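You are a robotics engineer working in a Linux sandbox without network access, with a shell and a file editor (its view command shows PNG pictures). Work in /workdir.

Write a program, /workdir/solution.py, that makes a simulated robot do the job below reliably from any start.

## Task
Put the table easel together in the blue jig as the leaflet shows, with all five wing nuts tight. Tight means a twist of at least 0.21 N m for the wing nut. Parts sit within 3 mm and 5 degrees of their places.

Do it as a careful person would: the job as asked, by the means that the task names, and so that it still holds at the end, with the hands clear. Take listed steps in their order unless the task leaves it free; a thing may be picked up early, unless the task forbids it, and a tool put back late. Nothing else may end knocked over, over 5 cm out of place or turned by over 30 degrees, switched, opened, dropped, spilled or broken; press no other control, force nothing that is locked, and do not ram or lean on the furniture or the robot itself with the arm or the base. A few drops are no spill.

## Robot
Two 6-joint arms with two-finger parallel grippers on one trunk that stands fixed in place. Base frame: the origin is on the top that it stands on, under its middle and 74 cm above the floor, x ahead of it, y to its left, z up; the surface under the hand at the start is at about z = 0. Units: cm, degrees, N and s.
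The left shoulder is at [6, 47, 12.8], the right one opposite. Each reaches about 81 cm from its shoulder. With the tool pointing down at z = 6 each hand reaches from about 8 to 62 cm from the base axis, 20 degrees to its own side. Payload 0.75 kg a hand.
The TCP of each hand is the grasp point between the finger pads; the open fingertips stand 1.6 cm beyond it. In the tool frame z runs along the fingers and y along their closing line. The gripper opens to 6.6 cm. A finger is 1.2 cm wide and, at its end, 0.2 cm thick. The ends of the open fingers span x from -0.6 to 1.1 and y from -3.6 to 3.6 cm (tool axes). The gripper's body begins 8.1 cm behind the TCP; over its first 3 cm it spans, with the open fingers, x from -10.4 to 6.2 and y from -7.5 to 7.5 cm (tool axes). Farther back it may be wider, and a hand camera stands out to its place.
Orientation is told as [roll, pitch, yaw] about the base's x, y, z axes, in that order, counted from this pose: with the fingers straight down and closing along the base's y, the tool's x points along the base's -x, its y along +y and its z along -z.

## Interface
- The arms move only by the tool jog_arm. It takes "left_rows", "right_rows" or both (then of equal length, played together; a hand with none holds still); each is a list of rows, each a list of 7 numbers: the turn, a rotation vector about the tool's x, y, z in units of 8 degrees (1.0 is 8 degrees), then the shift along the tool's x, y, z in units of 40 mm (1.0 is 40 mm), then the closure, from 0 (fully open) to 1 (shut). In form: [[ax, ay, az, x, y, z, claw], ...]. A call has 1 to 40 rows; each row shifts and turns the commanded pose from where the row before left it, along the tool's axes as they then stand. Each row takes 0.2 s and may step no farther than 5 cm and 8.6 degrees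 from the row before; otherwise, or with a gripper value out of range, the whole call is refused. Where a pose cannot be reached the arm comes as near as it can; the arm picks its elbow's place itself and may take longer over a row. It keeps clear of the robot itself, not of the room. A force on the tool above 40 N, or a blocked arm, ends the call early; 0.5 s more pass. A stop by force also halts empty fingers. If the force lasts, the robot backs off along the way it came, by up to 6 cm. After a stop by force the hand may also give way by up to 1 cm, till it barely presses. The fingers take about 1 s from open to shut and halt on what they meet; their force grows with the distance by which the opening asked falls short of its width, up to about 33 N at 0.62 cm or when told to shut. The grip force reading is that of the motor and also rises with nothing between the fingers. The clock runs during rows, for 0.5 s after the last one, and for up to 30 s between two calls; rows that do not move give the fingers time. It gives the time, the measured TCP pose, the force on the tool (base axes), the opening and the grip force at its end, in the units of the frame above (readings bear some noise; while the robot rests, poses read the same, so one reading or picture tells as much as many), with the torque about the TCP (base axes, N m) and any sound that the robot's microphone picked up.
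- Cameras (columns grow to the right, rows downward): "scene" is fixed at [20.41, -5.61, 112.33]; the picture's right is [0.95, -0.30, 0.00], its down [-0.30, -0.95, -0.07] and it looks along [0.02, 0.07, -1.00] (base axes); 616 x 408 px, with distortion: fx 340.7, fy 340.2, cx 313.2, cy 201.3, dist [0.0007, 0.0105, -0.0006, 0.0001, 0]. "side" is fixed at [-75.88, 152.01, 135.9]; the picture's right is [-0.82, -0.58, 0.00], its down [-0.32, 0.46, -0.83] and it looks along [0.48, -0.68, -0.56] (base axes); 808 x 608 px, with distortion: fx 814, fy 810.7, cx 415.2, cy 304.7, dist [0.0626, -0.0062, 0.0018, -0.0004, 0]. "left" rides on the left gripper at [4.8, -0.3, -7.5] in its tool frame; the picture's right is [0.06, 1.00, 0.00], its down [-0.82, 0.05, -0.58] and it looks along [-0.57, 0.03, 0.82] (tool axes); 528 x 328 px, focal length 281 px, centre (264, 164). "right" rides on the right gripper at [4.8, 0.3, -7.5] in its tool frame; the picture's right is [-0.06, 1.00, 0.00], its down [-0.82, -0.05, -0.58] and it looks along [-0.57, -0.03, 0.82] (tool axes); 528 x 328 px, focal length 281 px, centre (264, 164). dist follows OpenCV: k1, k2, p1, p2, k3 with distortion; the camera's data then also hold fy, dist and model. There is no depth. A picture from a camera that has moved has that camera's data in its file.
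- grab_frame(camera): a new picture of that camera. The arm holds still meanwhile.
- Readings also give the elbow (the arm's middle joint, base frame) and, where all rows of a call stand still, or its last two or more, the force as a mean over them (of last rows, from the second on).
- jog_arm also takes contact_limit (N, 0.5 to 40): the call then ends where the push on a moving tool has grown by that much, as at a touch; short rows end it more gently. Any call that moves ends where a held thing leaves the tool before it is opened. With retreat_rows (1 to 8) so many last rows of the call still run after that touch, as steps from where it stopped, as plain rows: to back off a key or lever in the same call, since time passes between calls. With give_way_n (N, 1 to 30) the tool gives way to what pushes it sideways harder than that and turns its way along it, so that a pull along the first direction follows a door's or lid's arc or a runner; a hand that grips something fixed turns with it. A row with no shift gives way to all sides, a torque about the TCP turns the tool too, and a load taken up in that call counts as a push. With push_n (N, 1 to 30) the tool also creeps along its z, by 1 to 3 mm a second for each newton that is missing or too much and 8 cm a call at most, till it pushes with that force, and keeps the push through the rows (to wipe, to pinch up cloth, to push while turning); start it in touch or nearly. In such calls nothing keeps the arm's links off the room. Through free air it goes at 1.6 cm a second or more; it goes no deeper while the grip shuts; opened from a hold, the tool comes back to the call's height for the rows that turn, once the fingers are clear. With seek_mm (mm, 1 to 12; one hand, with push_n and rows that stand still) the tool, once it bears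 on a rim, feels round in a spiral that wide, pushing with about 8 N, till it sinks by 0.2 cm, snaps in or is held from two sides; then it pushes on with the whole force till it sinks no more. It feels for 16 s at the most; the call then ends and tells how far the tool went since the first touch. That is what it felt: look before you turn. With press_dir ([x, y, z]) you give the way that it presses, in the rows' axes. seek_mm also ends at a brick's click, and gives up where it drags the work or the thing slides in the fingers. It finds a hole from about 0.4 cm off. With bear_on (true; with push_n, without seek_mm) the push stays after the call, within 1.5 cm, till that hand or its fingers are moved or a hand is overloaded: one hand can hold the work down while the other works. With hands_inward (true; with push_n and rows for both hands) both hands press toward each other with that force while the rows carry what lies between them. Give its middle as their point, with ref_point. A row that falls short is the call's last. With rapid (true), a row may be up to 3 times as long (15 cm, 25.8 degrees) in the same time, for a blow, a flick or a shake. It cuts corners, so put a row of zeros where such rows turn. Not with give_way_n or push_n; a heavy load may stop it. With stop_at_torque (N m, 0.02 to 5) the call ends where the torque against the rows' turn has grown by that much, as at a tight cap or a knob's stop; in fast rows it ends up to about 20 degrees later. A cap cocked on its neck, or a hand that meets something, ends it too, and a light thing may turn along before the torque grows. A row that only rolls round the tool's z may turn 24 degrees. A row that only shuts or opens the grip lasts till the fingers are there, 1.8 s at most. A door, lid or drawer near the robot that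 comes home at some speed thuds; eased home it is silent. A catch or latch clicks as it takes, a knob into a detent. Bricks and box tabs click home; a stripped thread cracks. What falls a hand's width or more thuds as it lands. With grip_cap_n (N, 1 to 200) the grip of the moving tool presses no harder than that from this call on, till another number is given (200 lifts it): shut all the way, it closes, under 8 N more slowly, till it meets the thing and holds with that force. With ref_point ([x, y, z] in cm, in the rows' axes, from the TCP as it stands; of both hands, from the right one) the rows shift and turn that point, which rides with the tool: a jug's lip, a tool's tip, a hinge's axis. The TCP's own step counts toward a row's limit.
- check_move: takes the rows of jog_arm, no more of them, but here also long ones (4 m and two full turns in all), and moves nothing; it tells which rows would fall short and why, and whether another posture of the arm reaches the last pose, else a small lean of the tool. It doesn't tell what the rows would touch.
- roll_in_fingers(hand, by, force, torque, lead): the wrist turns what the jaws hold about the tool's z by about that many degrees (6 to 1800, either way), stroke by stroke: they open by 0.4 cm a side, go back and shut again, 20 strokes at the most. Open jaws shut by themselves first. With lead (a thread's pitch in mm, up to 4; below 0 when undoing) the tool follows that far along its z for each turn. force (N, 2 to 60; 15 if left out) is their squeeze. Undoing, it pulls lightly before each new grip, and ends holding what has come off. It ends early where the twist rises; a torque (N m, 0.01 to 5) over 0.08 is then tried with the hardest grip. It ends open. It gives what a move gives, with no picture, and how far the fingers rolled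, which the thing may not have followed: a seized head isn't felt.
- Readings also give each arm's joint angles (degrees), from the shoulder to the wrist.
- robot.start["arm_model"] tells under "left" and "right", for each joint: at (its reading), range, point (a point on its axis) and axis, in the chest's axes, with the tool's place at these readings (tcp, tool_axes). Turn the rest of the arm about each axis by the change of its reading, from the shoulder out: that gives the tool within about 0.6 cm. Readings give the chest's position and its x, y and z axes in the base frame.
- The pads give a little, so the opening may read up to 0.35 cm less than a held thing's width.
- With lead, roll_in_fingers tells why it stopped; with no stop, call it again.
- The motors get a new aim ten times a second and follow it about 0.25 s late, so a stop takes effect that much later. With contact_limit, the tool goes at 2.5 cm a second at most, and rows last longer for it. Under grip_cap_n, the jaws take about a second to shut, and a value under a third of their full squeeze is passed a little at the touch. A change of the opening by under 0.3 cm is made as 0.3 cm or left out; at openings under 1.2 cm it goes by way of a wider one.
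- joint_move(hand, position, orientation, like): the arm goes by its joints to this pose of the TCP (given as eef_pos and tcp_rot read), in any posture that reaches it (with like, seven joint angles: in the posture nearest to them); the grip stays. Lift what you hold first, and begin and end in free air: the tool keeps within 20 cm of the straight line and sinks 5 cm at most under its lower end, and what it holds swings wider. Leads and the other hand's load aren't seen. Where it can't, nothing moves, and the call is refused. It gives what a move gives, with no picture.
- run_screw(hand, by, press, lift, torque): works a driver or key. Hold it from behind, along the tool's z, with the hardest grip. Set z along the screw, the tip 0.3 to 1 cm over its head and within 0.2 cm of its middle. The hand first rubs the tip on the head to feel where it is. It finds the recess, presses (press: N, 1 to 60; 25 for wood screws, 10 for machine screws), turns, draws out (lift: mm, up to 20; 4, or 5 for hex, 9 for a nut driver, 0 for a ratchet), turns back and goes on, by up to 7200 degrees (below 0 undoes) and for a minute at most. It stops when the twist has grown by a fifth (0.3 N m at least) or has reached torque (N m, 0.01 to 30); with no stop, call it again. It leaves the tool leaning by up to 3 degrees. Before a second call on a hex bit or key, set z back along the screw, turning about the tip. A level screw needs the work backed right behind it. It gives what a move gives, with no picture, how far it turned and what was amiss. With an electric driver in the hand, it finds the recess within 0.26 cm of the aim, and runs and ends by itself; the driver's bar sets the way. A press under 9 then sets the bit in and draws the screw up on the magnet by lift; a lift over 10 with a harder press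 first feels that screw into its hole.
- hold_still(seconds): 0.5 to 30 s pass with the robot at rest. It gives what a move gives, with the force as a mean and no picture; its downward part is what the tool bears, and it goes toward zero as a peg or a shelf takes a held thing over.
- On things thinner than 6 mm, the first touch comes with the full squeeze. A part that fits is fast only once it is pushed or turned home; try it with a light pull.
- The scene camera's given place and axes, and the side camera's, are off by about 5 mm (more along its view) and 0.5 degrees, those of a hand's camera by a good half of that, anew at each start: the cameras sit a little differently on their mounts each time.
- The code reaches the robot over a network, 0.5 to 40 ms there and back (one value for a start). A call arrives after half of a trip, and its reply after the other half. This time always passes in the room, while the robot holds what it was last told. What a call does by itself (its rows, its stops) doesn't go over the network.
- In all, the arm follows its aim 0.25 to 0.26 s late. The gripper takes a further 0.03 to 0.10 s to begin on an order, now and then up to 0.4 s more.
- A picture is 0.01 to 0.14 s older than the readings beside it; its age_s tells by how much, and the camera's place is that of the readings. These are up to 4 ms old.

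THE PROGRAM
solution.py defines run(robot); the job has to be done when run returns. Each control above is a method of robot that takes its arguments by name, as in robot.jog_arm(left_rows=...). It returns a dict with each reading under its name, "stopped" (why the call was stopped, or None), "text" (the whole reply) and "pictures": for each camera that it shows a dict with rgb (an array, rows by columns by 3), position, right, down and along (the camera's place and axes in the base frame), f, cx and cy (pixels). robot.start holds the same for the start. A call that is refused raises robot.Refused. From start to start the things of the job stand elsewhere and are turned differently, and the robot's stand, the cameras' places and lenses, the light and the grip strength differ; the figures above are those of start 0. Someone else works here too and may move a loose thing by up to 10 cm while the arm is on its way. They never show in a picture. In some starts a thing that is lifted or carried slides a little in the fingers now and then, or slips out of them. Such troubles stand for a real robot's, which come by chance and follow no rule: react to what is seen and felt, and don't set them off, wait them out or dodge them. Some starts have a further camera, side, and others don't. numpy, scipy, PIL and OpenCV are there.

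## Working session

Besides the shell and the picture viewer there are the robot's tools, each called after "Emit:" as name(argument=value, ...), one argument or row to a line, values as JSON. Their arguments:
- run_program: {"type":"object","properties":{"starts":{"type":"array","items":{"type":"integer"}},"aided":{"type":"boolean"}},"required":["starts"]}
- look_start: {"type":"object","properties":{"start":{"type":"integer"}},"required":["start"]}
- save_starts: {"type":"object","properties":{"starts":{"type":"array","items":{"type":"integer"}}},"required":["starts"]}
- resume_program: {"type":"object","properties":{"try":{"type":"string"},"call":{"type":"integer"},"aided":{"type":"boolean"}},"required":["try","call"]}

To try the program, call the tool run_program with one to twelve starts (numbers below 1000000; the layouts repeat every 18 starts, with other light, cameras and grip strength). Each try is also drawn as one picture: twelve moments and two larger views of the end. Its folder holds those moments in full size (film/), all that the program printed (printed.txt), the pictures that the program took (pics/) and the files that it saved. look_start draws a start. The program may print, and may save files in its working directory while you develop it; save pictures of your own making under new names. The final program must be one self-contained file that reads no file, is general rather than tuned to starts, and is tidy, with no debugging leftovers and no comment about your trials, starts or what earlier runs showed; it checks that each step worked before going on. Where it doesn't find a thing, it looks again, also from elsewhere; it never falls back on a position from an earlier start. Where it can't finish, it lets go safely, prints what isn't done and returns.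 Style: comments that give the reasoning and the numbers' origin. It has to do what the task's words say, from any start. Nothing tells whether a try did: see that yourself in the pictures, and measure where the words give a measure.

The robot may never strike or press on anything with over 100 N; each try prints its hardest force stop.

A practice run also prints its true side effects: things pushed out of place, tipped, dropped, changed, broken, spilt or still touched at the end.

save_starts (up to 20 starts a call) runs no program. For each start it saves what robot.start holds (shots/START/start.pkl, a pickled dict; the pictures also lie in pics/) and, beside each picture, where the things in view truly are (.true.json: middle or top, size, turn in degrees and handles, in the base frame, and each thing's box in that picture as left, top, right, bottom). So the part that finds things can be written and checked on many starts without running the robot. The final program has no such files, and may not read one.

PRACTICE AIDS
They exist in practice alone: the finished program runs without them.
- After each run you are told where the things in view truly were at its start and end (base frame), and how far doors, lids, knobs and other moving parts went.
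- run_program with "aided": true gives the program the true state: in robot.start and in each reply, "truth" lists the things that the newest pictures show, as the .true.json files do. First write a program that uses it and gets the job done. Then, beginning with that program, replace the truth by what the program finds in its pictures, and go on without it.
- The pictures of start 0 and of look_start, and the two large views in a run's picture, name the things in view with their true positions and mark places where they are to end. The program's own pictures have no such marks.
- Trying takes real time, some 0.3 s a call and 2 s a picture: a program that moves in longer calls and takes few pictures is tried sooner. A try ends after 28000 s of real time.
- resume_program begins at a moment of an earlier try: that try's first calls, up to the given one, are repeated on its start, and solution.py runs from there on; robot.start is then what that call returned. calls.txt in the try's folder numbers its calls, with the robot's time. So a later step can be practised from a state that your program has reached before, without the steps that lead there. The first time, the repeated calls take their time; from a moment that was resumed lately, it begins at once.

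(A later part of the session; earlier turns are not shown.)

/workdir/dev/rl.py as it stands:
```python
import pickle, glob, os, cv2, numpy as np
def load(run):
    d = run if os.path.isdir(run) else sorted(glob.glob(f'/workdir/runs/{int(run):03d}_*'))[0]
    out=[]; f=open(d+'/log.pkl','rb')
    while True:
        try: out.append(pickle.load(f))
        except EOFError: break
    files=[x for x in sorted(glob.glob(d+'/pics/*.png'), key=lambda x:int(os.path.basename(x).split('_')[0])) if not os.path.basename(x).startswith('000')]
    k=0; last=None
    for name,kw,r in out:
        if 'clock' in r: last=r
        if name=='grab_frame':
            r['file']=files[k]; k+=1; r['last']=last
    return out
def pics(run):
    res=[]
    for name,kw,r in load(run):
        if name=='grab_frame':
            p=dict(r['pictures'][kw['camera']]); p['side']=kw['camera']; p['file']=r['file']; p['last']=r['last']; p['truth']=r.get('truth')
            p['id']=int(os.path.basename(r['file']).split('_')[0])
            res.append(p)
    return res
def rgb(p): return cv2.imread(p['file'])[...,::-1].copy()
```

```bash
cd /workdir && cat src/70_job.py dev/d.py dev/e7.py dev/vw.py dev/build.py
```

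```text
# ------------------------------------------------------------------ the job

# The wrist works a nut between these angles of its joint. With the fingers as a
# fork round the wings, 45 degrees of such a stroke are play, which leaves half a turn.
STROKE = -60 * DEG, 165 * DEG
FORK, PAST_WINGS = 1.5, 4.4      # openings: just wider than a nut's body, and clear of its wing tips
TIGHT = 0.4                      # N m as read: the 0.21 asked, plus the wrist's friction and as much again as margin
ENTERS = 0.2                     # a nut sinks this far over its stud before the thread takes


class Job(Hands):
    def stud(self, kind, side):
        """The foot of a rail's peg: side is 1 for the left one, 0 for the middle one and -1 for the right one."""
        rail = next(thing for thing in self.built if thing.kind == kind)
        spacing, height = (LEDGE_STUD, LEDGE_HEIGHT) if kind == "ledge" else (HEAD_STUD, RAIL_HEIGHT)
        return app(rail.T, (side * spacing * np.sign(rail.T[:3, 0] @ self.jig.T[:3, 1]), 0, height))

    def inspect(self, arm, seat):
        """Measure the part just let go against the jig, from two sides, and count it as built if it is in its seat."""
        part, long = self.part, self.part.kind in LONG_PARTS
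        part.T = self.jig.T @ seat
        self.loose.append(part)
        arm.gape = OPEN
        views = []
        for s in (-1, 1):
            point = app(part.T, part.shape.middle + X * s * 0.6 * part.shape.radius * long)
            views.append(arm.glance(point, 20, arm.bearing(point) + s * 35 * DEG, 10, row=80) if long else
                         arm.glance(point, 16, arm.bearing(point) + s * 45 * DEG, -12, row=130, floor=12))
        for view in views:
            view.T = inv(self.sight_jig(view)) @ view.T
        part.T = self.jig.T @ seat
        doubt = (0.2, 0.2, 0.3, 1, 2, 1) if long else (0.1, 0.1, 0.3, 2, 2, 15 if part.kind == "nut" else 0.1)
        fit = Fit([(view, part) for view in views], self.world(), doubt, (10, 6, 4, 3, 2, 2))
        ends = np.outer([part.shape.corners[:, 0].min(), part.shape.corners[:, 0].max()], X) * long
        off = norm(app(part.T, ends) - app(self.jig.T @ seat, ends)).max()
        note("placed", part, views[0], fit, off=off, gap=gap(part.T, self.jig.T @ seat), second=dump(views[1]), tr=tr(part.kind, part.middle))
        if fit.score < 0.4 or off > 0.4:
            raise Trouble(f"the {part.kind} is not in its seat")
        self.forget(part)
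        if part.kind != "nut":
            part.T = self.jig.T @ seat
        self.built.append(part)
        self.part = self.taken_at = None

    def build(self, kind, goals, depth):
        self.fetch(kind, goals)
        arm, seat = self.hold.arm, inv(self.jig.T) @ self.hold.goal
        # The fingers may reach below a washer; it then drops the rest of the way down its stud.
        drop = max(0, 0.1 - app(self.hold.G, FINGERTIP)[:, 2].min()) if kind == "washer" else 0
        self.set_down(raised(seat, drop), depth - drop)
        self.let_go(4)
        self.inspect(arm, seat)

    def rail(self, kind):
        x, z = (LEDGE_X, PLATE) if kind == "ledge" else (HEAD_X, RISER)
        self.build(kind, [self.jig.T @ level(x, 0, z, s * 90 * DEG) for s in (1, -1)], 0.9)

    def slat(self, kind, side):
        head, foot, below = self.stud("head rail", side), self.stud("ledge", side), SLAT * (kind == "prop")
        self.build(kind, [raised(level(*head, heading(head - foot)), below)], (STUD if side else LONG_STUD) - below)

    def washer(self):
        point = self.stud("head rail", 0) + Z * (SLAT + LEAF)
        self.build("washer", [level(*point, yaw) for yaw in np.arange(24) * 15 * DEG], LONG_STUD - SLAT - LEAF)

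    def twist(self, arm):
        """The torque with which the tool's turning is resisted."""
        return -arm.torque @ arm.T[:3, 2]

    def tighten(self, arm, posture):
        """Go on slowly from where the torque began to rise. Gives whether the nut is tight."""
        # The stop has dropped the aim's lead, which holds the soft joints up.
        arm.follow([tool_of(arm.side, np.r_[posture[:5], joints_of(arm.side, arm.aim)[5]])])
        for _ in range(8):
            angle = joints_of(arm.side, arm.aim)[5] + 6 * DEG
            if self.twist(arm) > TIGHT or angle > HIGHEST[5] - 2 * DEG:
                break
            arm.play(arm.rolling(angle, 3.1 * DEG) + arm.gripping(arm.gape))
        return self.twist(arm) > TIGHT

    def screw(self, arm, travel):
        """Run the nut that is held on its stud down by travel, and tighten it."""
        nut = self.part
        # The fingertips stay just above where the nut's underside starts, and higher if they sweep aslant.
        tips = app(self.hold.G, (0, 0, TIP))[2]
        place = arm.T[:3, 3] + Z * (0.05 + 0.015 * (180 - tilt(arm.T)) - tips)
        # The first stroke, still gripping and pressing, starts the thread.
        arm.play(arm.rolling(min(STROKE[1], joints_of(arm.side, arm.aim)[5] + 200 * DEG), 12 * DEG))
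        arm.follow([arm.nudged(Z * arm.pressed)])
        nut.T = arm.T @ inv(self.hold.G)
        self.hold = None
        arm.grip(FORK)
        # The pitch is 1 mm, so 20 strokes make a centimetre.
        for stroke in range(round(20 * travel) + 10):
            if stroke:
                step = 0.6 * (place - arm.T[:3, 3])
                arm.play(arm.gripping(PAST_WINGS) + arm.rows([arm.nudged(step)]) + arm.rolling(STROKE[0]) + arm.gripping(FORK))
            posture = joints_of(arm.side, arm.aim)
            stopped = arm.play(arm.rolling(STROKE[1]), stop_at_torque=0.15)
            if stopped or stroke % 5 == 0: note("stroke", k=stroke, st=str(stopped)[:30], p=arm.T[:3, 3] - place, M=self.twist(arm), F=arm.force[2], op=arm.opening, q5=joints_of(arm.side, arm.read)[5] / DEG)
            if (stopped or self.twist(arm) > 0.15) and self.tighten(arm, posture):
                break
        else:
            raise Trouble("the nut does not get tight")
        note("tight", k=stroke, M=self.twist(arm), p=arm.T[:3, 3] - place)
        wings = heading(arm.T[:3, 0]) + 45 * DEG
        arm.grip(PAST_WINGS)
        arm.withdraw(4)
        return wings

    def nut(self, rail, side):
        foot = self.stud(rail, side)
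        top, stack = (STUD, SLAT) if side else (LONG_STUD, SLAT + LEAF + WASHER)
        goals = [level(*foot + Z * (top - ENTERS), yaw) for yaw in np.arange(24) * 15 * DEG]
        self.fetch("nut", goals)
        arm, start = self.hold.arm, inv(self.jig.T) @ self.hold.goal
        self.set_down(start, ENTERS)
        wings = self.screw(arm, top - ENTERS - stack)
        self.inspect(arm, level(*start[:2, 3], foot[2] + stack, wings - heading(self.jig.T[:3, 0])))

    def prepare(self):
        self.calibrate(self.right)
        self.survey(self.right, "rail board", ("ledge", "head rail"))
        self.calibrate(self.left)
        self.survey(self.left, "leg board", ("leg", "mast", "prop"))

    def steps(self):
        """The leaflet's steps in their order."""
        return [("the ledge", self.rail, "ledge"), ("the head rail", self.rail, "head rail"),
                ("the right leg", self.slat, "leg", -1), ("the left leg", self.slat, "leg", 1),
                ("the mast", self.slat, "mast", 0), ("the prop", self.slat, "prop", 0), ("the washer", self.washer),
                ("the ledge's right nut", self.nut, "ledge", -1), ("the head rail's right nut", self.nut, "head rail", -1),
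                ("the middle nut", self.nut, "head rail", 0), ("the ledge's left nut", self.nut, "ledge", 1),
                ("the head rail's left nut", self.nut, "head rail", 1)]

    def attempt(self, name, step, *arguments):
        """Do a step, and after a mishap look again and do it anew. Gives whether it is done."""
        for attempt in range(7):
            try:
                if attempt:
                    self.recover()
                step(*arguments)
                return True
            except Trouble as trouble:
                note("TROUBLE", step=name, why=str(trouble)[:110])
                print(f"{name}: {trouble}")
        return False
import os,time
np.set_printoptions(precision=2,suppress=True,linewidth=220)
_notes=open('notes.txt','w'); _B=[None]; _n=[0]
NAME={'picture ledge':'ledge','head rail':'head rail','easel leg':'leg','easel mast':'mast','hinged prop':'prop','thick washer':'washer','wing nut':'nut','rail board':'rail board','leg board':'leg board','easel jig':'jig'}
def _fmt(k,v):
    if isinstance(v,np.ndarray) and v.shape==(6,): v=np.r_[v[:3],v[3:]/DEG]
    if isinstance(v,np.ndarray): return k+'='+','.join(f'{x:.2f}' for x in v.ravel())
    return f'{k}={v:.2f}' if isinstance(v,float) else f'{k}={v}'
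def dump(view,part=None):
    _n[0]+=1; W=_B[0].world(part)+([part] if part else [])
    pickle.dump((cv2.imencode('.png',view.rgb)[1],view.opening,view.T,view.tool,view.f,view.centre,[(t.kind,t.T,t is part) for t in W],view.cast),open(f'v{_n[0]:03d}.pkl','wb')); return f'#{_n[0]}'
def note(what,part=None,view=None,fit=None,**kw):
    s=f'[{Logged.calls}|{Logged.clock:.0f}s] {what} '+(part.kind+' ' if part else '')
    if fit is not None: s+=f'{fit.score:.2f}/{fit.count} '
    if view is not None: s+=dump(view,part)+' '
    _notes.write(s+' '.join(_fmt(k,v) for k,v in kw.items())+'\n'); _notes.flush()
def true_things(truth,jigT):
    j=[t for t in truth if t['name']=='easel jig'][0]; C=jigT@inv(level(*j['centre'][:2],0,(j['yaw']+90)*DEG)); out=[]
    for t in truth:
        k=NAME.get(t['name'])
        if not k or k=='jig': continue
        yaw=(t['yaw']+(0 if k in('ledge','head rail','nut','washer') else 90))*DEG; R=turn(Z*yaw)
        if k=='nut' or t['tilt']>60: R=R@turn(X*t['tilt']*DEG)
        m=SHAPES[k].middle.copy()
        if k=='prop': m=np.array([-1.02,0,.4])
        if k=='rail board': m[2]=.95
        out.append(Thing(k,C@pose(np.array(t['centre'])-R@m,R)))
    return out
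def layout_truth(n):
    import json,glob
    T={}
    for f in glob.glob(f'/workdir/shots/{n}/pics/000_*.true.json'):
        for t in json.load(open(f))['things']: T[t['name'],tuple(t['centre'])]=t
    if n==7:
        for t in pickle.load(open('/workdir/dev/truth7.pkl','rb')): T[t['name'],tuple(t['centre'])]=t
    if not any(k[0]=='easel jig' for k in T): T[0]=dict(name='easel jig',yaw=-90,tilt=0,centre=(35.5,-6.6,2) if n in(2,3,7,16) else (35.5,-1.6,2) if n in(4,13,15,17) else (25.5,-6.6,2) if n in(9,10,14) else (30.5,-1.6,2))
    return list(T.values())
def seed(b,robot):
    th=true_things(layout_truth(int(os.getcwd().split('start')[-1].split('_')[0])%18),b.jig.T)
    b.boards=[t for t in th if 'board' in t.kind]; b.loose=[t for t in th if 'board' not in t.kind]
def checkpoint(b,name):
    st={k:v for k,v in b.__dict__.items() if k not in('arms','left','right','busy','room','part','hold')}
    st['_arms']={a.side:{k:v for k,v in a.__dict__.items() if k not in('robot','room')} for a in b.arms}; st['_busy']=[a.side for a in b.busy]; st['_room']=b.room.jig
    def enc(v):
        if isinstance(v,Thing): return ('Thing',id(v),v.kind,v.T)
        if isinstance(v,list): return [enc(x) for x in v]
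        if isinstance(v,dict): return {k:enc(x) for k,x in v.items()}
        return v
    st['_n']=_n[0]
    pickle.dump(enc(st),open(f'ck_{name}.pkl','wb')); note('CHECKPOINT '+name)
def restore(b,path):
    seen={}
    def dec(v):
        if isinstance(v,tuple) and len(v)==4 and isinstance(v[0],str) and v[0]=='Thing': return seen.setdefault(v[1],Thing(v[2],v[3]))
        if isinstance(v,list): return [dec(x) for x in v]
        if isinstance(v,dict): return {k:dec(x) for k,x in v.items()}
        return v
    st=dec(pickle.load(open(path,'rb')))
    for a in b.arms: a.__dict__.update(st['_arms'][a.side])
    b.busy={a for a in b.arms if a.side in st['_busy']}; b.room.jig=st['_room']
    b.__dict__.update({k:v for k,v in st.items() if k[0]!='_'})
def run(robot):
    import traceback
    if not {'left','right'}<=set(robot.start.get('pictures',{})): robot.start['pictures']=pickle.load(open('/workdir/shots/0/start.pkl','rb'))['pictures']
    robot=Logged(robot); b=_B[0]=Job(robot); t0=time.time()
    try: main(b,robot)
    except Exception: _notes.write(traceback.format_exc(limit=-3))
    note('end',real=time.time()-t0)
def tr(name,near,r=3):
    for t in Logged.last.get('truth') or []:
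        if name in(t['name'],NAME.get(t['name'])) and norm(np.array(t['centre'][:2])-near[:2])<r: return f"{t['centre']}y{t['yaw']}t{t['tilt']}".replace(' ','')
def nominal(b):
    for t in b.built:
        if t.kind in('ledge','head rail'):
            x,z=(LEDGE_X,PLATE) if t.kind=='ledge' else (HEAD_X,RISER); t.T=level(x,0,z,90*DEG)
    J=level(*b.jig.T[:2,3],0,heading(b.jig.T[:3,0])); old=b.jig.T; b.jig.T=J
    for t in b.built:
        if t.kind in('ledge','head rail'): t.T=J@t.T
    for t in b.built:
        if t.kind in('leg','mast','prop'): t.T=b.slat_seat(int(np.sign(round(app(inv(J),t.T[:3,3])[1]/4))),SLAT*(t.kind=='prop'))
def truth_now(b,kind):
    n=int(os.getcwd().split('start')[-1].split('_')[0])%18
    j=[t for t in layout_truth(n) if t['name']=='easel jig']
    return [t for t in true_things(j+[t for t in Logged.last.get('truth') or [] if t['name']!='easel jig'],b.jig.T) if t.kind==kind]
def why_route(a,route,points):
    aims=np.array(a.course(route,3)); q=joints_of(a.side,aims); sw=app(a.as_true(aims),points); o=~a.room.open_at(sw)
    return f"q{np.flatnonzero(((q<LOWEST)|(q>HIGHEST)).any(0))} wall{sw[o][:1].round()} head{a.room.relief.headroom(sw,1).min():.1f}"
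def main(b,robot):
    b.prepare(); checkpoint(b,'0')
    rest(b,0)
def rest(b,first):
    for k,(name,step,*args) in enumerate(b.steps()):
        if k<first: continue
        if not b.attempt(name,step,*args):
            note('GAVE UP',step=name); b.free_hands()
            if k<7: break
        else: checkpoint(b,str(k+1))
    b.use(None)
"""vw.py cols scale run:n[,n..][@x0,y0,x1,y1] ...   overlays of noted views (n- = no dots)"""
from off import *
def load(run,n):
    d=glob.glob(f'/workdir/runs/{run}*')[0] if '_' not in run else '/workdir/runs/'+run.replace('_','_start')
    rgb,op,T,tool,f,c,W,*cast=pickle.load(open(f'{d}/v{int(n):03d}.pkl','rb'))
    if cast: rgb=cv2.imdecode(rgb,1)
    v=View(dict(rgb=rgb,f=f,cx=c[0]+.5,cy=c[1]+.5,position=T[:3,3],right=T[:3,0],down=T[:3,1],along=T[:3,2]),op); v.place(tool,inv(tool)@T)
    v.cast=cast[0] if cast else 0
    Ws=[Thing(k,P) for k,P,_ in W]; part=[t for t,w in zip(Ws,W) if w[2]]
    return v,Ws,part[0] if part else None
if __name__=='__main__':
    cols,s=int(sys.argv[1]),float(sys.argv[2]); ims=[]
    for a in sys.argv[3:]:
        a,_,box_=a.partition('@'); run,ns=a.split(':')
        for n in ns.split(','):
            v,W,p=load(run,n.rstrip('-')); im=draw(v,[] if n[-1]=='-' else W,W,s)
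            if box_: x0,y0,x1,y1=(int(float(x)*s) for x in box_.split(',')); im=im[y0:y1,x0:x1].copy()
            cv2.putText(im,run+':'+n,(3,12),0,.45,(0,255,255)); ims.append(im)
    grid(ims,cols)
import sys,glob
parts=sorted(glob.glob('/workdir/src/*.py'))
src=''.join(open(f).read() for f in parts)
open('/workdir/dev/core.py','w').write(src)
if len(sys.argv)>1 and sys.argv[1]!='core':
    if sys.argv[1]!='final':
        src+='\n'+open('/workdir/dev/logw.py').read().replace('class Logged','import pickle\nclass Logged')
        for x in sys.argv[1:]: src+='\n'+open(f'/workdir/dev/{x}.py').read()
    open('/workdir/solution.py','w').write(src)
    compile(src,'solution.py','exec')
```

```bash
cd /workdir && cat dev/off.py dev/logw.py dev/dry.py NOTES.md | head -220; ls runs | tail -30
```

```text
import sys,glob,os; sys.path.insert(0,'/workdir/dev')
os.environ['OMP_NUM_THREADS']='1'
from core import *
import rl,pickle,time
np.set_printoptions(precision=2,suppress=True,linewidth=200)
SURV=['/workdir/runs/009_start7']+sorted(glob.glob('/workdir/runs/010_*'),key=lambda s:int(s.split('start')[1]))
def fake(run):
    L=rl.load(run); st=L[0][2]
    for p in st['pictures'].values(): p['rgb']=np.zeros((328,528,3),np.uint8)
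    class Rb: start=st
    room=Room(); A={s:Arm(Rb,s,room) for s in ('left','right')}
    V={'left':[],'right':[]}; truth={}
    for p in rl.pics(run):
        if p['side'] not in A: continue
        p['rgb']=rl.rgb(p); v=View(p,p['last'][p['side']+'_opening']); v.id=p['id']; v.truth=p['truth']; A[p['side']].settle_view(v); V[p['side']].append(v)
        for t in p['truth'] or []: truth[(t['name'],tuple(np.round(t['centre'])))]=t
    return A,V,list(truth.values())
def draw(view,things,world=None,s=2,found=None):
    im=cv2.resize(view.rgb[...,::-1],None,fx=s,fy=s,interpolation=cv2.INTER_CUBIC)
    for t in things:
        o=Outline(view,t,world if world is not None else things)
        if not len(o.points): continue
        miss,w,_,P=o.measure(3)
        for u,m,ww,pl in zip((view.pixel(P)+.5)*s-.5,miss,w,o.plain):
            cv2.circle(im,(int(round(u[0]*16)),int(round(u[1]*16))),12,(0,255,0) if abs(m)<1 and ww>.25 else (255,128,0) if pl else (0,0,255),-1,cv2.LINE_AA,4)
    return im
def grid(ims,cols,out='/workdir/v/a.png'):
    h=max(i.shape[0] for i in ims); w=max(i.shape[1] for i in ims); M=np.zeros((-(-len(ims)//cols)*h,cols*w,3),np.uint8)
    for k,i in enumerate(ims): M[k//cols*h:k//cols*h+i.shape[0],k%cols*w:k%cols*w+i.shape[1]]=i
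    cv2.imwrite(out,M)
NAME={'picture ledge':'ledge','head rail':'head rail','easel leg':'leg','easel mast':'mast','hinged prop':'prop','thick washer':'washer','wing nut':'nut','rail board':'rail board','leg board':'leg board','easel jig':'jig'}
def true_things(truth,jigT):
    j=[t for t in truth if t['name']=='easel jig'][0]; C=jigT@inv(level(*j['centre'][:2],0,(j['yaw']+90)*DEG)); out=[]
    for t in truth:
        k=NAME.get(t['name'])
        if not k: continue
        yaw=(t['yaw']+(0 if k in('ledge','head rail','nut','washer') else 90))*DEG; R=turn(Z*yaw)
        if k=='nut' or t['tilt']>60: R=R@turn(X*t['tilt']*DEG)
        m=SHAPES[k].middle.copy()
        if k=='prop': m=np.array([-1.02,0,.4])
        if k=='rail board': m[2]=.95
        th=Thing(k,C@pose(np.array(t['centre'])-R@m,R)); th.tilt=t['tilt']; out.append(th)
    return out
def calibrated(run):
    A,V,truth=fake(run); cal,J=pickle.load(open('/workdir/dev/cal.pkl','rb'))[run]
    for s in A:
        A[s].offsets,A[s].shift,A[s].mount=cal[s]
        for v in V[s]: A[s].settle_view(v)
    return A,V,true_things(truth,J),Thing('jig',J)
def crop(view,point,things,world=None,half=2.4,size=240,text='',dots=True):
    c=view.pixel(point); h=view.f*half/app(inv(view.T),point)[2]; s=size/2/h
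    im=cv2.warpAffine(view.rgb[...,::-1],np.array([[-s,0,size/2+s*c[0]],[0,-s,size/2+s*c[1]]]),(size,size),flags=cv2.INTER_CUBIC)
    for t in things if dots else []:
        o=Outline(view,t,world if world is not None else things)
        if not len(o.points): continue
        miss,w,_,P=o.measure(3)
        for u,m,ww,pl in zip(size/2-(view.pixel(P)-c)*s,miss,w,o.plain):
            cv2.circle(im,(int(round(u[0]*16)),int(round(u[1]*16))),16,(0,255,0) if abs(m)<1 and ww>.25 else (255,128,0) if pl else (0,0,255),-1,cv2.LINE_AA,4)
    cv2.putText(im,text,(3,12),0,.4,(0,255,255)); return im
def geofit(make,p,sets,rs,sig=0.3,doubt=(.3,.3,.3,10,10,10)):
    """sets: list of (thing, [views], world); each view gets its own small shift."""
    from scipy.spatial import cKDTree
    p=np.array(p,float); p0=p.copy()
    for r in rs:
        sh=make(p); key=lambda s:np.c_[s.edges[:,:3],0.2*(s.edges[:,6:9]+s.edges[:,9:12]),s.owner]; D=[]
        for e in np.eye(len(p)):
            s1=make(p+1e-4*e); d,i=cKDTree(key(s1)).query(key(sh)); dd=(s1.edges[i,:3]-sh.edges[:,:3])/1e-4; dd[d>1e-3]=0; D.append(dd)
        D=np.array(D); H=np.eye(len(p))/sig**2; b=H@(p0-p); tot=[]
        for th,vs,W in sets:
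            th.shape=sh; Fit([(v,th) for v in vs],W,doubt,(r,r)); n=len(p); N=n+6+3*len(vs); rows=[]
            for k,v in enumerate(vs):
                o=Outline(v,th,W)
                if not len(o.points): continue
                m,w,g,P=o.measure(r); J=np.zeros((len(m),N)); J[:,:n]=np.einsum('kij,ij->ik',D[:,o.index]@th.T[:3,:3].T,g); J[:,n:n+3]=g; J[:,n+3:n+6]=np.cross(P-th.middle,g); J[:,n+6+3*k:n+9+3*k]=-g; rows.append((J,m,w))
            J,m,w0=map(np.concatenate,zip(*rows)); Pr=np.diag(np.r_[np.full(n,1e4),1/(np.array(doubt)*[1,1,1,DEG,DEG,DEG])**2,np.full(3*len(vs),1/.04**2)]); d=np.zeros(N)
            for _ in range(4): w=w0/(1+((m-J@d)*4/r)**2); d=np.linalg.solve(Pr+(J.T*w)@J,(J.T*w)@m)
            Pr[:n,:n]=0; A=Pr+(J.T*w)@J; g=(J.T*w)@m; K=A[:n,n:]@np.linalg.inv(A[n:,n:]); H+=A[:n,:n]-K@A[n:,:n]; b+=g[:n]-K@g[n:]
            th.T=moved(th.T,d[n:n+6],th.middle)
            for k,v in enumerate(vs): v.T=moved(v.T,d[n+6+3*k:n+9+3*k])
            tot.append((abs(m-J@d)<.7)[w0>.2].mean())
        p+=np.linalg.solve(H,b); print(r,np.mean(tot).round(2),np.round(p,2))
    return p
class Logged:
    """Development only: records every call and reply."""
    calls = 0; clock = 0
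    def __init__(s, robot):
        s._r = robot; s.start = robot.start; s.Refused = robot.Refused
        s._f = open('log.pkl', 'wb'); s._put('start', {}, robot.start)
    def _put(s, name, kw, r):
        r = dict(r)
        if 'pictures' in r: r['pictures'] = {c: {k: v for k, v in p.items() if k != 'rgb'} for c, p in r['pictures'].items()}
        pickle.dump((name, kw, r), s._f); s._f.flush()
    def note(s, name, **kw): s._put('note', {'name': name}, kw)
    def __getattr__(s, name):
        fn = getattr(s._r, name)
        def call(**kw):
            r = fn(**kw); Logged.calls += 1; Logged.clock = r.get('clock', Logged.clock); Logged.last = r; s._put(name, kw, r); return r
        return call
"""offline planning check with true layouts"""
import os,sys,json,pickle,time
os.environ['OMP_NUM_THREADS']='1'; os.chdir('/tmp')
exec(open('/workdir/dev/core.py').read()); exec(open('/workdir/dev/logw.py').read()); exec(open('/workdir/dev/d.py').read())
cv2.setNumThreads(1)
OUT=[]
def note(what,part=None,view=None,fit=None,**kw):
    if what=='plan': OUT.append(f"{part.kind[:3]}:{kw['arm'][0]}{kw['cost']:.1f}/{kw['lean']:.0f}")
    elif what=='shift': OUT.append(f"({kw['arm'][0]}{kw['cost']:.1f} w{kw['w']:.1f} {kw['lean']:.0f}>{kw['then']:.0f} r{kw['rest']:.0f}@{kw['to'][0]:.0f},{kw['to'][1]:.0f})")
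    elif what=='route': OUT.append(f"!{kw['faults']}{kw['why']}")
def make(n):
    class Rb: start=pickle.load(open(f'/workdir/shots/{n}/start.pkl','rb'))
    b=Job(Rb); T=layout_truth(n)
    j=[t for t in T if t['name']=='easel jig'][0]; b.jig=Thing('jig',level(*j['centre'][:2],0)); b.room.jig=b.jig.T[:2,3]
    th=true_things(T,b.jig.T); b.boards=[t for t in th if 'board' in t.kind]; b.loose=[t for t in th if 'board' not in t.kind]
    for t in b.loose:
        if t.kind=='washer': t.T=level(*t.T[:3,3],heading((bd:=[x for x in b.boards if x.kind=='rail board'][0]).T[:3,0])); bd.T=moved(bd.T,(t.middle-app(bd.T,STAND))*(1,1,0))
        if t.kind=='nut': t.T=raised(t.T,-Relief(b.boards).headroom(t.corners))
    return b
def one(n):
    b=make(n); t0=time.time(); OUT.clear()
    def locate(kind,avoid):
        P=[t for t in b.loose if t.kind==kind]
        if not P: raise KeyError(kind)
        return min(P,key=lambda t:norm(t.middle-b.jig.middle)+100*sum(norm(t.middle-p)<2 for p in avoid))
    for a in b.arms:
        def follow(aims,a=a): a.aim=a.read=aims[-1]
        a.follow=follow
    def pick(part,hold):
        a=b.use(hold.arm); a.gape=hold.opening; a.travel(raised(part.T@hold.G,4.5),CARRY+3); b.forget(part); b.hold=hold; a.gape=0
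    def lay(goal):
        b.carry(raised(goal,2)); p=b.part; p.T=goal; b.loose.append(p)
        if tilt(goal)<45: p.T=level(*p.T[:2,3],p.corners[:,2].min(),heading(p.T[:3,0]))
        elif p.kind=='nut':
            z=p.corners[:,2].min(); p.T=level(*p.T[:3,3],heading(p.T[:3,0]))@pose(R=turn(X*115*DEG*np.sign(goal[2,1]))); p.T=raised(p.T,z-p.corners[:,2].min())
    def inspect(arm,seat): b.part.T=b.jig.T@seat; b.built.append(b.part)
    b.locate=locate; b.pick=pick; b.lay=lay; b.examine=lambda p:p; b.locate_washer=lambda:b.part; b.set_down=lambda s,d:b.carry(raised(b.jig.T@s,d+2.6)); b.let_go=lambda l:None; b.inspect=inspect; b.screw=lambda a,t:0
    for name,step,*args in b.steps():
        try: step(*args)
        except (Trouble,KeyError) as e:
            OUT.append(f'<<{e}>>')
            if b.part in b.loose: OUT.append(str(b.part.middle.round(1))+f't{tilt(b.part.T):.0f}'); b.forget(b.part)
    return f'{n} '+' '.join(OUT)+f' {time.time()-t0:.0f}s'
if __name__=='__main__':
    from multiprocessing import Pool
    for s in Pool(2).imap(one,[int(x) for x in sys.argv[1:]] or range(18)): print(s,flush=True)
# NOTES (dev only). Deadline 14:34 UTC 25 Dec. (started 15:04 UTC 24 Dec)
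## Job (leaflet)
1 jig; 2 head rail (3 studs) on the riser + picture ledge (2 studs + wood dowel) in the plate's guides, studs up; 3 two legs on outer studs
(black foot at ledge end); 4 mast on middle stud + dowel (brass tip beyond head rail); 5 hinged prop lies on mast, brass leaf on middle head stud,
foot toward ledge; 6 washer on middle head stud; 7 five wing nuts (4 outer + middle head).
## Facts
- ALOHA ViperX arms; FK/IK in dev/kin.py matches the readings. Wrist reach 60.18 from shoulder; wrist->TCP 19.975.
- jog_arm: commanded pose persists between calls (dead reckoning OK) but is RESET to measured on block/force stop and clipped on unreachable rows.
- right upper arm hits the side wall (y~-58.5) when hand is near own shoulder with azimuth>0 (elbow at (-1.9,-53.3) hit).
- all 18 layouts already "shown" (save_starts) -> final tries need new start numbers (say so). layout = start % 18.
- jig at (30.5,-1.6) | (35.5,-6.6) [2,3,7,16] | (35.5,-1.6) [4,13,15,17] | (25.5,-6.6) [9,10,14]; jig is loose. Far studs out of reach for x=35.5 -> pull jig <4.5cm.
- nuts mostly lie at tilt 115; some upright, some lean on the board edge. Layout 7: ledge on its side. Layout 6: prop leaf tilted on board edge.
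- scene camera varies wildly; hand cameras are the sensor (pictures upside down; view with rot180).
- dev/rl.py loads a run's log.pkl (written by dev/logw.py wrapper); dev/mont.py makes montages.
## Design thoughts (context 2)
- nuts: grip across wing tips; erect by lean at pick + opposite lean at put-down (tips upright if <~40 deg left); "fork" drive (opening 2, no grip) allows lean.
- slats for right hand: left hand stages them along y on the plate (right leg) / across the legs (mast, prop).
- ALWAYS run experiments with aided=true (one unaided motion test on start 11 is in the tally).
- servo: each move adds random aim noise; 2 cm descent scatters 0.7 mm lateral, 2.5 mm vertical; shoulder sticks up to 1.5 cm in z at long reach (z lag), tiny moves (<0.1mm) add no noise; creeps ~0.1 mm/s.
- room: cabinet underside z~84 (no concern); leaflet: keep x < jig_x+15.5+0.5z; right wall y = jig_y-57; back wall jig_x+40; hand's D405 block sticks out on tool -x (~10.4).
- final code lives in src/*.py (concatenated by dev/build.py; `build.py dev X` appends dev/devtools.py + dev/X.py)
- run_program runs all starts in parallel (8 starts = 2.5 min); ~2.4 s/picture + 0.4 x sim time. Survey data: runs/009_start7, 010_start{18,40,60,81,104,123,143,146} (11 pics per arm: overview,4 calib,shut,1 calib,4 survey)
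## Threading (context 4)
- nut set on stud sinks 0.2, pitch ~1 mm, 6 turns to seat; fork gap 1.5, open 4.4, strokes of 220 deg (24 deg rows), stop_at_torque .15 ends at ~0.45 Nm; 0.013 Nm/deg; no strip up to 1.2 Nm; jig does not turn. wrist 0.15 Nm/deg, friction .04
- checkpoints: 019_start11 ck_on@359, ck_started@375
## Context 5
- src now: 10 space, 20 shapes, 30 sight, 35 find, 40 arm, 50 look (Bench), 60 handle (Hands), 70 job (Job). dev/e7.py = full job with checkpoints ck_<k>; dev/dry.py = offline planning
013_start11
013_start9
014_start11
014_start2
014_start4
014_start9
015_start11
016_start11
017_start11
018_start11
019_start11
020_start11
021_start11
022_start0
022_start1
022_start14
022_start15
022_start17
022_start4
022_start6
022_start8
023_start11
024_start14
025_start14
026_start0
026_start11
026_start13
026_start14
026_start6
026_start7
```

```bash
cd /workdir && cut -c1-260 runs/026_start14/notes.txt | head -90
```

```text
[10|16s] route faults=1 n=4 why=q[] wall[[ 4.  1. 26.]] head9.6
[14|25s] calibrated scores=0.98,0.99,0.91,0.88,0.77,0.94,0.97 misfit=5.21 jig=26.14,-6.37
[22|35s] board rail board 0.43/524 share=0.734009861946106 p=28.12,-38.54,0.92 yaw=1.43
[22|35s] oblong #1 share=0.68 p=28.24,-35.82,2.00 yaw=2.00
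[26|41s] is head rail #3 p=28.45,-35.76,2.92 tilt=0.41 all=hea0.90 hea0.32 hea0.24 led0.23 second=#2
[26|41s] oblong #4 share=0.54 p=28.49,-30.57,2.00 yaw=2.00
[30|47s] is ledge #6 p=28.43,-30.67,3.76 tilt=0.05 all=led0.77 led0.42 led0.00 second=#5
[30|47s] lumps at=17,-25,0 24,-48,1 40,-49,1 10,-32,0 18,-46,1 32,-8,2 17,-15,2 14,-15,2 32,-11,2 32,-14,2
[44|71s] calibrated scores=0.98,0.99,0.95,0.94,0.84,0.80,0.98 misfit=5.03 jig=26.14,-6.37
[52|82s] board leg board 0.85/405 share=0.8357567191123962 p=25.19,29.14,0.57 yaw=3.01
[52|82s] oblong #7 share=0.80 p=24.99,37.43,2.00 yaw=4.00
[56|88s] is mast #9 p=23.79,37.45,2.23 tilt=7.91 all=mas0.82 leg0.58 pro0.56 leg0.50 second=#8
[56|88s] oblong #10 share=0.79 p=25.99,20.93,2.00 yaw=4.00
[60|94s] is prop #12 p=26.19,20.92,2.13 tilt=1.54 all=pro0.87 pro0.47 leg0.38 leg0.35 second=#11
[60|94s] oblong #13 share=0.76 p=25.49,31.93,2.00 yaw=4.00
[64|100s] is leg #15 p=25.21,31.94,2.13 tilt=5.72 all=leg0.66 leg0.50 second=#14
[64|100s] oblong #16 share=0.62 p=25.99,26.43,2.00 yaw=2.00
[68|106s] is leg #18 p=25.65,26.90,4.03 tilt=7.07 all=leg0.45 leg0.43 second=#17
[68|106s] lumps at=38,27,1 38,38,1 12,25,1
[68|106s] CHECKPOINT 0 
[68|106s] plan ledge arm=right cost=0.00 at=1.33,0.00,3.57 lean=0.05 then=0.00 rest=0.00 to=17.14,-6.47,4.25 w=2.00 open=3.80
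[71|111s] hover ledge 0.92/107 #19 marks=0.71 moved=0.08,-0.02,0.14
[87|126s] gripped ledge short=-0.01 opening=1.92 miss=0.04,-0.00,0.11,0.08,0.09,-0.12 pressed=0.00 F=0.30
[90|132s] held ledge 0.78/78 #20 marks=0.35 G=-0.18,0.01,0.17,-0.05,-0.47,0.20
[99|139s] held ledge 0.81/72 #21 marks=0.40 G=-0.04,0.01,0.05,-0.09,-0.25,0.03
[112|151s] lowered ledge short=0.45 miss=-0.03,0.05,-0.45,-0.39,0.20,-0.30 force=-0.20,-0.10,11.30 pressed=0.35
[114|153s] held ledge 0.71/70 #22 marks=0.21 G=-0.47,0.01,-0.03,0.03,-3.99,-0.04
[127|164s] held ledge 0.84/70 #23 marks=0.25 G=-0.13,-0.01,0.05,-0.01,-0.84,-0.08
[140|176s] lowered ledge short=0.37 miss=-0.02,-0.24,-0.37,-0.89,0.15,-0.22 force=0.40,3.20,10.50 pressed=0.41
[146|186s] JIG SLID 0.77/214 #24 by=-0.45,0.14,0.00,0.00,0.00,0.63
[146|186s] placed ledge 0.74/153 #26 off=0.10 gap=-0.01,0.03,0.08,0.04,1.10,0.02 second=#25 tr=[16.5,-6.6,4.3]y90.0t0
[146|186s] CHECKPOINT 1 
[146|186s] plan head rail arm=right cost=0.00 at=1.33,0.00,1.92 lean=0.41 then=0.00 rest=0.00 to=34.69,-6.03,5.65 w=2.20 open=4.00
[148|191s] hover head rail 0.73/120 #27 marks=0.52 moved=0.15,-0.10,0.12
[165|207s] gripped head rail short=-0.02 opening=2.09 miss=0.03,0.03,0.07,-0.11,0.21,0.12 pressed=0.00 F=2.80
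[168|213s] held head rail 0.53/79 #28 marks=0.56 G=-0.09,-0.01,-0.09,0.23,-0.17,0.04
[178|222s] held head rail 0.55/73 #29 marks=0.56 G=0.02,0.04,-0.03,-0.02,0.19,0.24
[187|230s] lowered head rail short=0.91 miss=-0.02,-0.04,-0.91,-0.11,0.22,0.30 force=1.00,0.60,10.40 pressed=0.34
[189|232s] held head rail 0.71/73 #30 marks=0.72 G=0.01,0.01,-0.03,-0.26,-2.29,0.08
[203|244s] held head rail 0.75/73 #31 marks=0.76 G=-0.02,0.02,0.02,-0.31,-0.22,0.07
[214|254s] lowered head rail short=0.95 miss=0.06,-0.07,-0.95,-0.49,-0.15,0.01 force=4.10,9.00,10.30 pressed=0.28
[216|256s] held head rail 0.74/74 #32 marks=0.78 G=-0.01,0.01,-0.00,-0.21,-1.85,0.22
[229|267s] held head rail 0.74/73 #33 marks=0.78 G=-0.01,0.01,0.01,-0.04,-0.13,0.02
[229|267s] jig 0.56/48 #34 moved=0.37,0.01,0.12,0.01,-0.03,0.04
[240|277s] lowered head rail short=0.95 miss=0.04,-0.08,-0.95,-0.66,0.05,0.14 force=0.70,2.30,9.90 pressed=0.30
[242|278s] held head rail 0.77/74 #35 marks=0.76 G=-0.02,0.01,0.01,-0.14,-1.55,0.10
[255|290s] held head rail 0.77/73 #36 marks=0.76 G=-0.00,0.01,0.00,-0.12,-0.09,0.02
[267|301s] lowered head rail short=0.99 miss=0.09,-0.07,-0.99,-0.48,-0.02,0.13 force=2.90,8.30,11.70 pressed=0.31
[269|302s] held head rail 0.76/70 #37 marks=0.78 G=-0.01,0.00,0.00,-0.11,-1.37,0.31
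[269|302s] jig 0.57/54 #38 moved=0.35,0.01,0.09,0.01,-0.01,0.03
[283|314s] held head rail 0.76/71 #39 marks=0.80 G=-0.01,0.01,0.00,-0.05,-0.12,-0.19
[297|327s] lowered head rail short=1.01 miss=0.11,-0.11,-1.01,-0.76,0.21,0.06 force=2.30,9.60,12.90 pressed=0.61
[299|329s] held head rail 0.71/70 #40 marks=0.74 G=-0.00,-0.01,-0.00,-0.08,-1.15,0.14
[311|339s] held head rail 0.79/71 #41 marks=0.81 G=-0.01,0.00,0.00,-0.04,-0.06,-0.01
[323|350s] lowered head rail short=1.05 miss=0.13,-0.08,-1.05,-0.26,0.21,0.08 force=-0.30,4.20,12.50 pressed=0.37
[324|352s] TROUBLE step=the head rail why=the head rail does not go into its seat
[340|371s] laid head rail short=-0.09 pressed=0.32 opening=2.09 F=18.70
[350|385s] still? head rail rating=0.72 moved=1.60
[350|385s] oblong #42 share=0.81 p=28.21,-35.82,2.00 yaw=2.00
[354|391s] is head rail #44 p=28.47,-35.74,2.88 tilt=0.68 all=hea0.89 leg0.30 leg0.29 hea0.26 second=#43
[354|391s] lumps at=40,-49,1 10,-32,0 25,-48,1 19,-46,1 18,-25,0 14,-15,2 39,-47,1
[354|391s] plan head rail arm=right cost=0.01 at=-1.33,0.00,1.92 lean=0.68 then=0.00 rest=0.00 to=34.69,-6.03,5.65 w=2.20 open=4.00
[356|396s] hover head rail 0.13/125 #45 marks=0.00 moved=-0.00,1.10,0.02
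[356|396s] TROUBLE step=the head rail why=the head rail is no longer where it was
[364|412s] oblong #46 share=0.83 p=23.22,-31.64,4.50 yaw=2.00
[368|418s] is head rail #48 p=23.19,-31.27,2.73 tilt=0.36 all=hea0.82 leg0.32 leg0.32 hea0.26 second=#47
[368|418s] lumps at=40,-49,1 10,-32,0 25,-48,1 19,-46,1 18,-25,0 39,-47,1
[368|418s] plan head rail arm=right cost=0.00 at=1.33,0.00,1.92 lean=0.36 then=0.00 rest=0.00 to=34.69,-6.03,5.65 w=2.20 open=4.00
[370|424s] hover head rail 0.74/121 #49 marks=0.67 moved=0.26,-0.10,0.16
[387|440s] gripped head rail short=-0.03 opening=2.09 miss=0.04,0.06,0.17,0.19,0.43,0.06 pressed=0.00 F=4.40
[390|446s] held head rail 0.57/81 #50 marks=0.54 G=-0.05,-0.00,-0.12,0.11,0.20,0.21
[398|452s] held head rail 0.56/72 #51 marks=0.59 G=0.04,0.03,-0.05,-0.02,0.31,0.30
[410|463s] lowered head rail short=0.92 miss=-0.03,0.02,-0.92,-0.13,0.38,0.31 force=5.10,7.10,8.90 pressed=0.31
[412|465s] held head rail 0.67/76 #52 marks=0.70 G=0.02,0.02,-0.04,-0.19,-2.52,0.18
[427|478s] held head rail 0.67/73 #53 marks=0.72 G=-0.02,0.02,0.02,-0.19,-0.19,0.08
[440|490s] lowered head rail short=0.92 miss=0.05,-0.08,-0.92,-0.62,0.27,0.15 force=1.50,4.20,11.80 pressed=0.54
[442|492s] held head rail 0.74/74 #54 marks=0.74 G=0.00,0.01,-0.01,-0.20,-1.73,0.08
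[455|503s] held head rail 0.73/73 #55 marks=0.72 G=-0.01,0.01,0.01,-0.17,-0.09,-0.08
[466|513s] lowered head rail short=0.93 miss=0.06,-0.27,-0.93,-0.92,-0.07,-0.00 force=4.80,9.60,10.50 pressed=0.43
[468|514s] held head rail 0.78/73 #56 marks=0.80 G=-0.00,0.00,-0.01,-0.16,-1.48,0.14
[484|528s] held head rail 0.82/73 #57 marks=0.81 G=-0.01,0.00,0.01,-0.09,-0.08,-0.05
[493|537s] lowered head rail short=0.99 miss=0.05,-0.06,-0.99,-0.66,0.26,0.29 force=1.20,2.80,10.30 pressed=0.48
[495|538s] held head rail 0.78/74 #58 marks=0.78 G=-0.01,0.00,0.01,-0.01,-1.30,0.05
[508|550s] held head rail 0.75/71 #59 marks=0.80 G=-0.01,-0.00,0.01,0.01,-0.07,0.03
[519|560s] lowered head rail short=0.97 miss=0.11,-0.07,-0.97,-0.43,0.46,0.01 force=2.30,7.30,12.10 pressed=0.32
[521|561s] held head rail 0.77/71 #60 marks=0.81 G=0.00,-0.02,-0.02,-0.16,-1.34,0.27
[534|573s] held head rail 0.68/72 #61 marks=0.71 G=-0.03,0.01,0.02,-0.19,-0.25,0.12
[546|584s] lowered head rail short=1.01 miss=0.11,-0.15,-1.01,-0.71,0.24,-0.02 force=1.80,6.60,8.90 pressed=0.31
[547|586s] TROUBLE step=the head rail why=the head rail does not go into its seat
[563|604s] laid head rail short=-0.08 pressed=0.30 opening=2.09 F=19.10
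```

```bash
cd /workdir/dev && python vw.py 2 1.6 026_14:28,29,31,34
```

```text
(no output)
```

View /workdir/v/a.png

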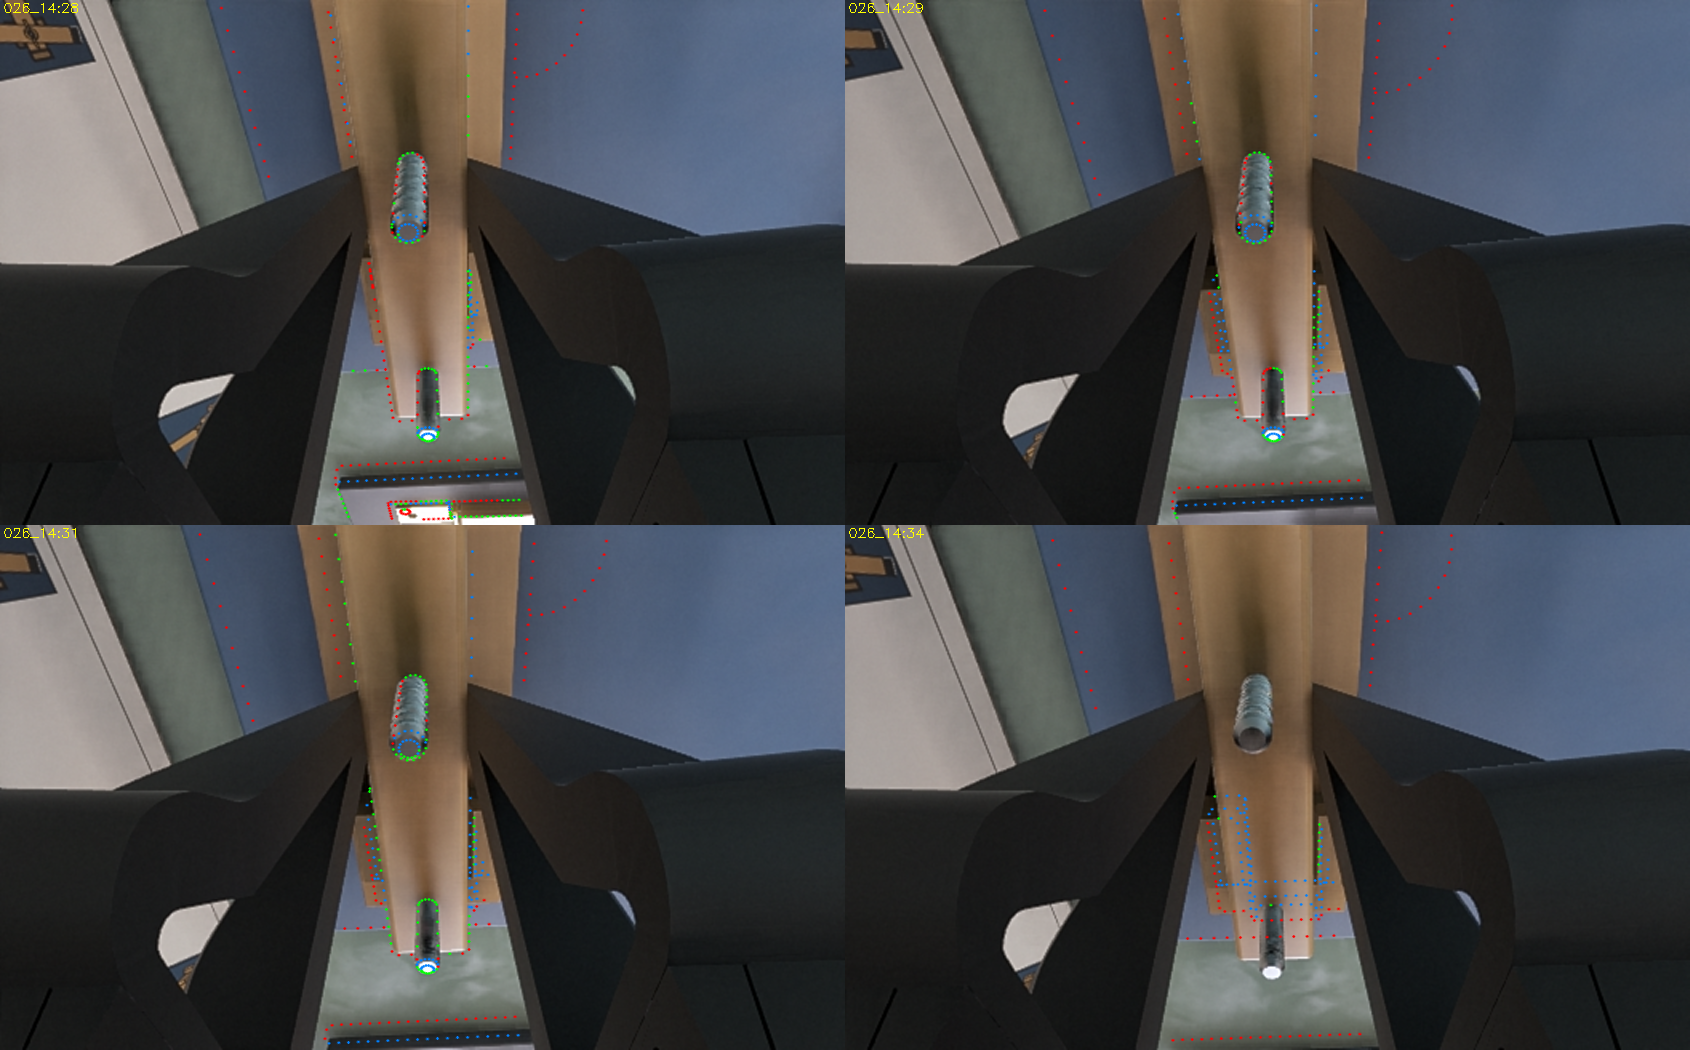

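```bash
cd /workdir/dev && python - <<'E'
import pickle,glob
for n in sorted(glob.glob('/workdir/shots/*/start.pkl'),key=lambda s:int(s.split('/')[3])):
    s=pickle.load(open(n,'rb'))
    print(n.split('/')[3],[(c,p['rgb'].shape[:2],round(p['f'],1),round(p['cx'],1),round(p['cy'],1),p.get('dist'),p.get('fy')) for c,p in s['pictures'].items() if c in('left','right')])
print(s['pictures']['left'].keys())
E
grep -h calibrated /workdir/runs/026_*/notes.txt; cat rl.py
```

```text
0 [('right', (328, 528), 281.4, 264.0, 164.0, None, None), ('left', (328, 528), 281.4, 264.0, 164.0, None, None)]
1 [('right', (328, 528), 281.4, 264.0, 164.0, None, None), ('left', (328, 528), 281.4, 264.0, 164.0, None, None)]
2 [('right', (328, 528), 281.4, 264.0, 164.0, None, None), ('left', (328, 528), 281.4, 264.0, 164.0, None, None)]
3 [('right', (328, 528), 281.4, 264.0, 164.0, None, None), ('left', (328, 528), 281.4, 264.0, 164.0, None, None)]
4 [('right', (328, 528), 281.4, 264.0, 164.0, None, None), ('left', (328, 528), 281.4, 264.0, 164.0, None, None)]
5 [('right', (328, 528), 281.4, 264.0, 164.0, None, None), ('left', (328, 528), 281.4, 264.0, 164.0, None, None)]
6 [('right', (328, 528), 281.4, 264.0, 164.0, None, None), ('left', (328, 528), 281.4, 264.0, 164.0, None, None)]
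7 [('right', (328, 528), 281.4, 264.0, 164.0, None, None), ('left', (328, 528), 281.4, 264.0, 164.0, None, None)]
8 [('right', (328, 528), 281.4, 264.0, 164.0, None, None), ('left', (328, 528), 281.4, 264.0, 164.0, None, None)]
9 [('right', (328, 528), 281.4, 264.0, 164.0, None, None), ('left', (328, 528), 281.4, 264.0, 164.0, None, None)]
10 [('right', (328, 528), 281.4, 264.0, 164.0, None, None), ('left', (328, 528), 281.4, 264.0, 164.0, None, None)]
11 [('right', (328, 528), 281.4, 264.0, 164.0, None, None), ('left', (328, 528), 281.4, 264.0, 164.0, None, None)]
12 [('right', (328, 528), 281.4, 264.0, 164.0, None, None), ('left', (328, 528), 281.4, 264.0, 164.0, None, None)]
13 [('right', (328, 528), 281.4, 264.0, 164.0, None, None), ('left', (328, 528), 281.4, 264.0, 164.0, None, None)]
14 [('right', (328, 528), 281.4, 264.0, 164.0, None, None), ('left', (328, 528), 281.4, 264.0, 164.0, None, None)]
15 [('right', (328, 528), 281.4, 264.0, 164.0, None, None), ('left', (328, 528), 281.4, 264.0, 164.0, None, None)]
16 [('right', (328, 528), 281.4, 264.0, 164.0, None, None), ('left', (328, 528), 281.4, 264.0, 164.0, None, None)]
17 [('right', (328, 528), 281.4, 264.0, 164.0, None, None), ('left', (328, 528), 281.4, 264.0, 164.0, None, None)]
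dict_keys(['position', 'right', 'down', 'along', 'f', 'cx', 'cy', 'age_s', 'rgb'])
[14|24s] calibrated scores=0.96,0.98,0.90,0.86,0.82,0.94,1.00 misfit=3.15 jig=31.50,-1.16
[44|70s] calibrated scores=0.99,0.97,0.95,0.84,0.90,0.77,0.99 misfit=2.09 jig=31.50,-1.16
[14|24s] calibrated scores=0.93,0.97,0.87,0.89,0.76,0.88,0.98 misfit=2.16 jig=31.36,-1.43
[44|71s] calibrated scores=0.98,0.97,0.93,0.94,0.88,0.79,0.97 misfit=3.01 jig=31.36,-1.43
[14|24s] calibrated scores=0.96,0.99,0.92,0.92,0.86,0.90,0.98 misfit=3.77 jig=34.23,-0.76
[44|70s] calibrated scores=0.98,0.97,0.95,0.94,0.91,0.83,0.97 misfit=3.73 jig=34.23,-0.76
[14|25s] calibrated scores=0.98,0.99,0.91,0.88,0.77,0.94,0.97 misfit=5.21 jig=26.14,-6.37
[44|71s] calibrated scores=0.98,0.99,0.95,0.94,0.84,0.80,0.98 misfit=5.03 jig=26.14,-6.37
[14|24s] calibrated scores=0.90,0.97,0.93,0.84,0.79,0.88,0.99 misfit=4.66 jig=31.29,-0.82
[44|69s] calibrated scores=0.97,0.97,0.92,0.86,0.88,0.79,0.97 misfit=3.52 jig=31.29,-0.82
[14|23s] calibrated scores=0.94,0.99,0.83,0.86,0.79,0.94,0.99 misfit=3.52 jig=34.22,-6.40
[44|69s] calibrated scores=0.98,0.99,0.95,0.87,0.88,0.82,0.99 misfit=3.55 jig=34.22,-6.40
import pickle, glob, os, cv2, numpy as np
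def load(run):
    d = run if os.path.isdir(run) else sorted(glob.glob(f'/workdir/runs/{int(run):03d}_*'))[0]
    out=[]; f=open(d+'/log.pkl','rb')
    while True:
        try: out.append(pickle.load(f))
        except EOFError: break
    files=[x for x in sorted(glob.glob(d+'/pics/*.png'), key=lambda x:int(os.path.basename(x).split('_')[0])) if not os.path.basename(x).startswith('000')]
    k=0; last=None
    for name,kw,r in out:
        if 'clock' in r: last=r
        if name=='grab_frame':
            r['file']=files[k]; k+=1; r['last']=last
    return out
def pics(run):
    res=[]
    for name,kw,r in load(run):
        if name=='grab_frame':
            p=dict(r['pictures'][kw['camera']]); p['side']=kw['camera']; p['file']=r['file']; p['last']=r['last']; p['truth']=r.get('truth')
            p['id']=int(os.path.basename(r['file']).split('_')[0])
            res.append(p)
    return res
def rgb(p): return cv2.imread(p['file'])[...,::-1].copy()
```

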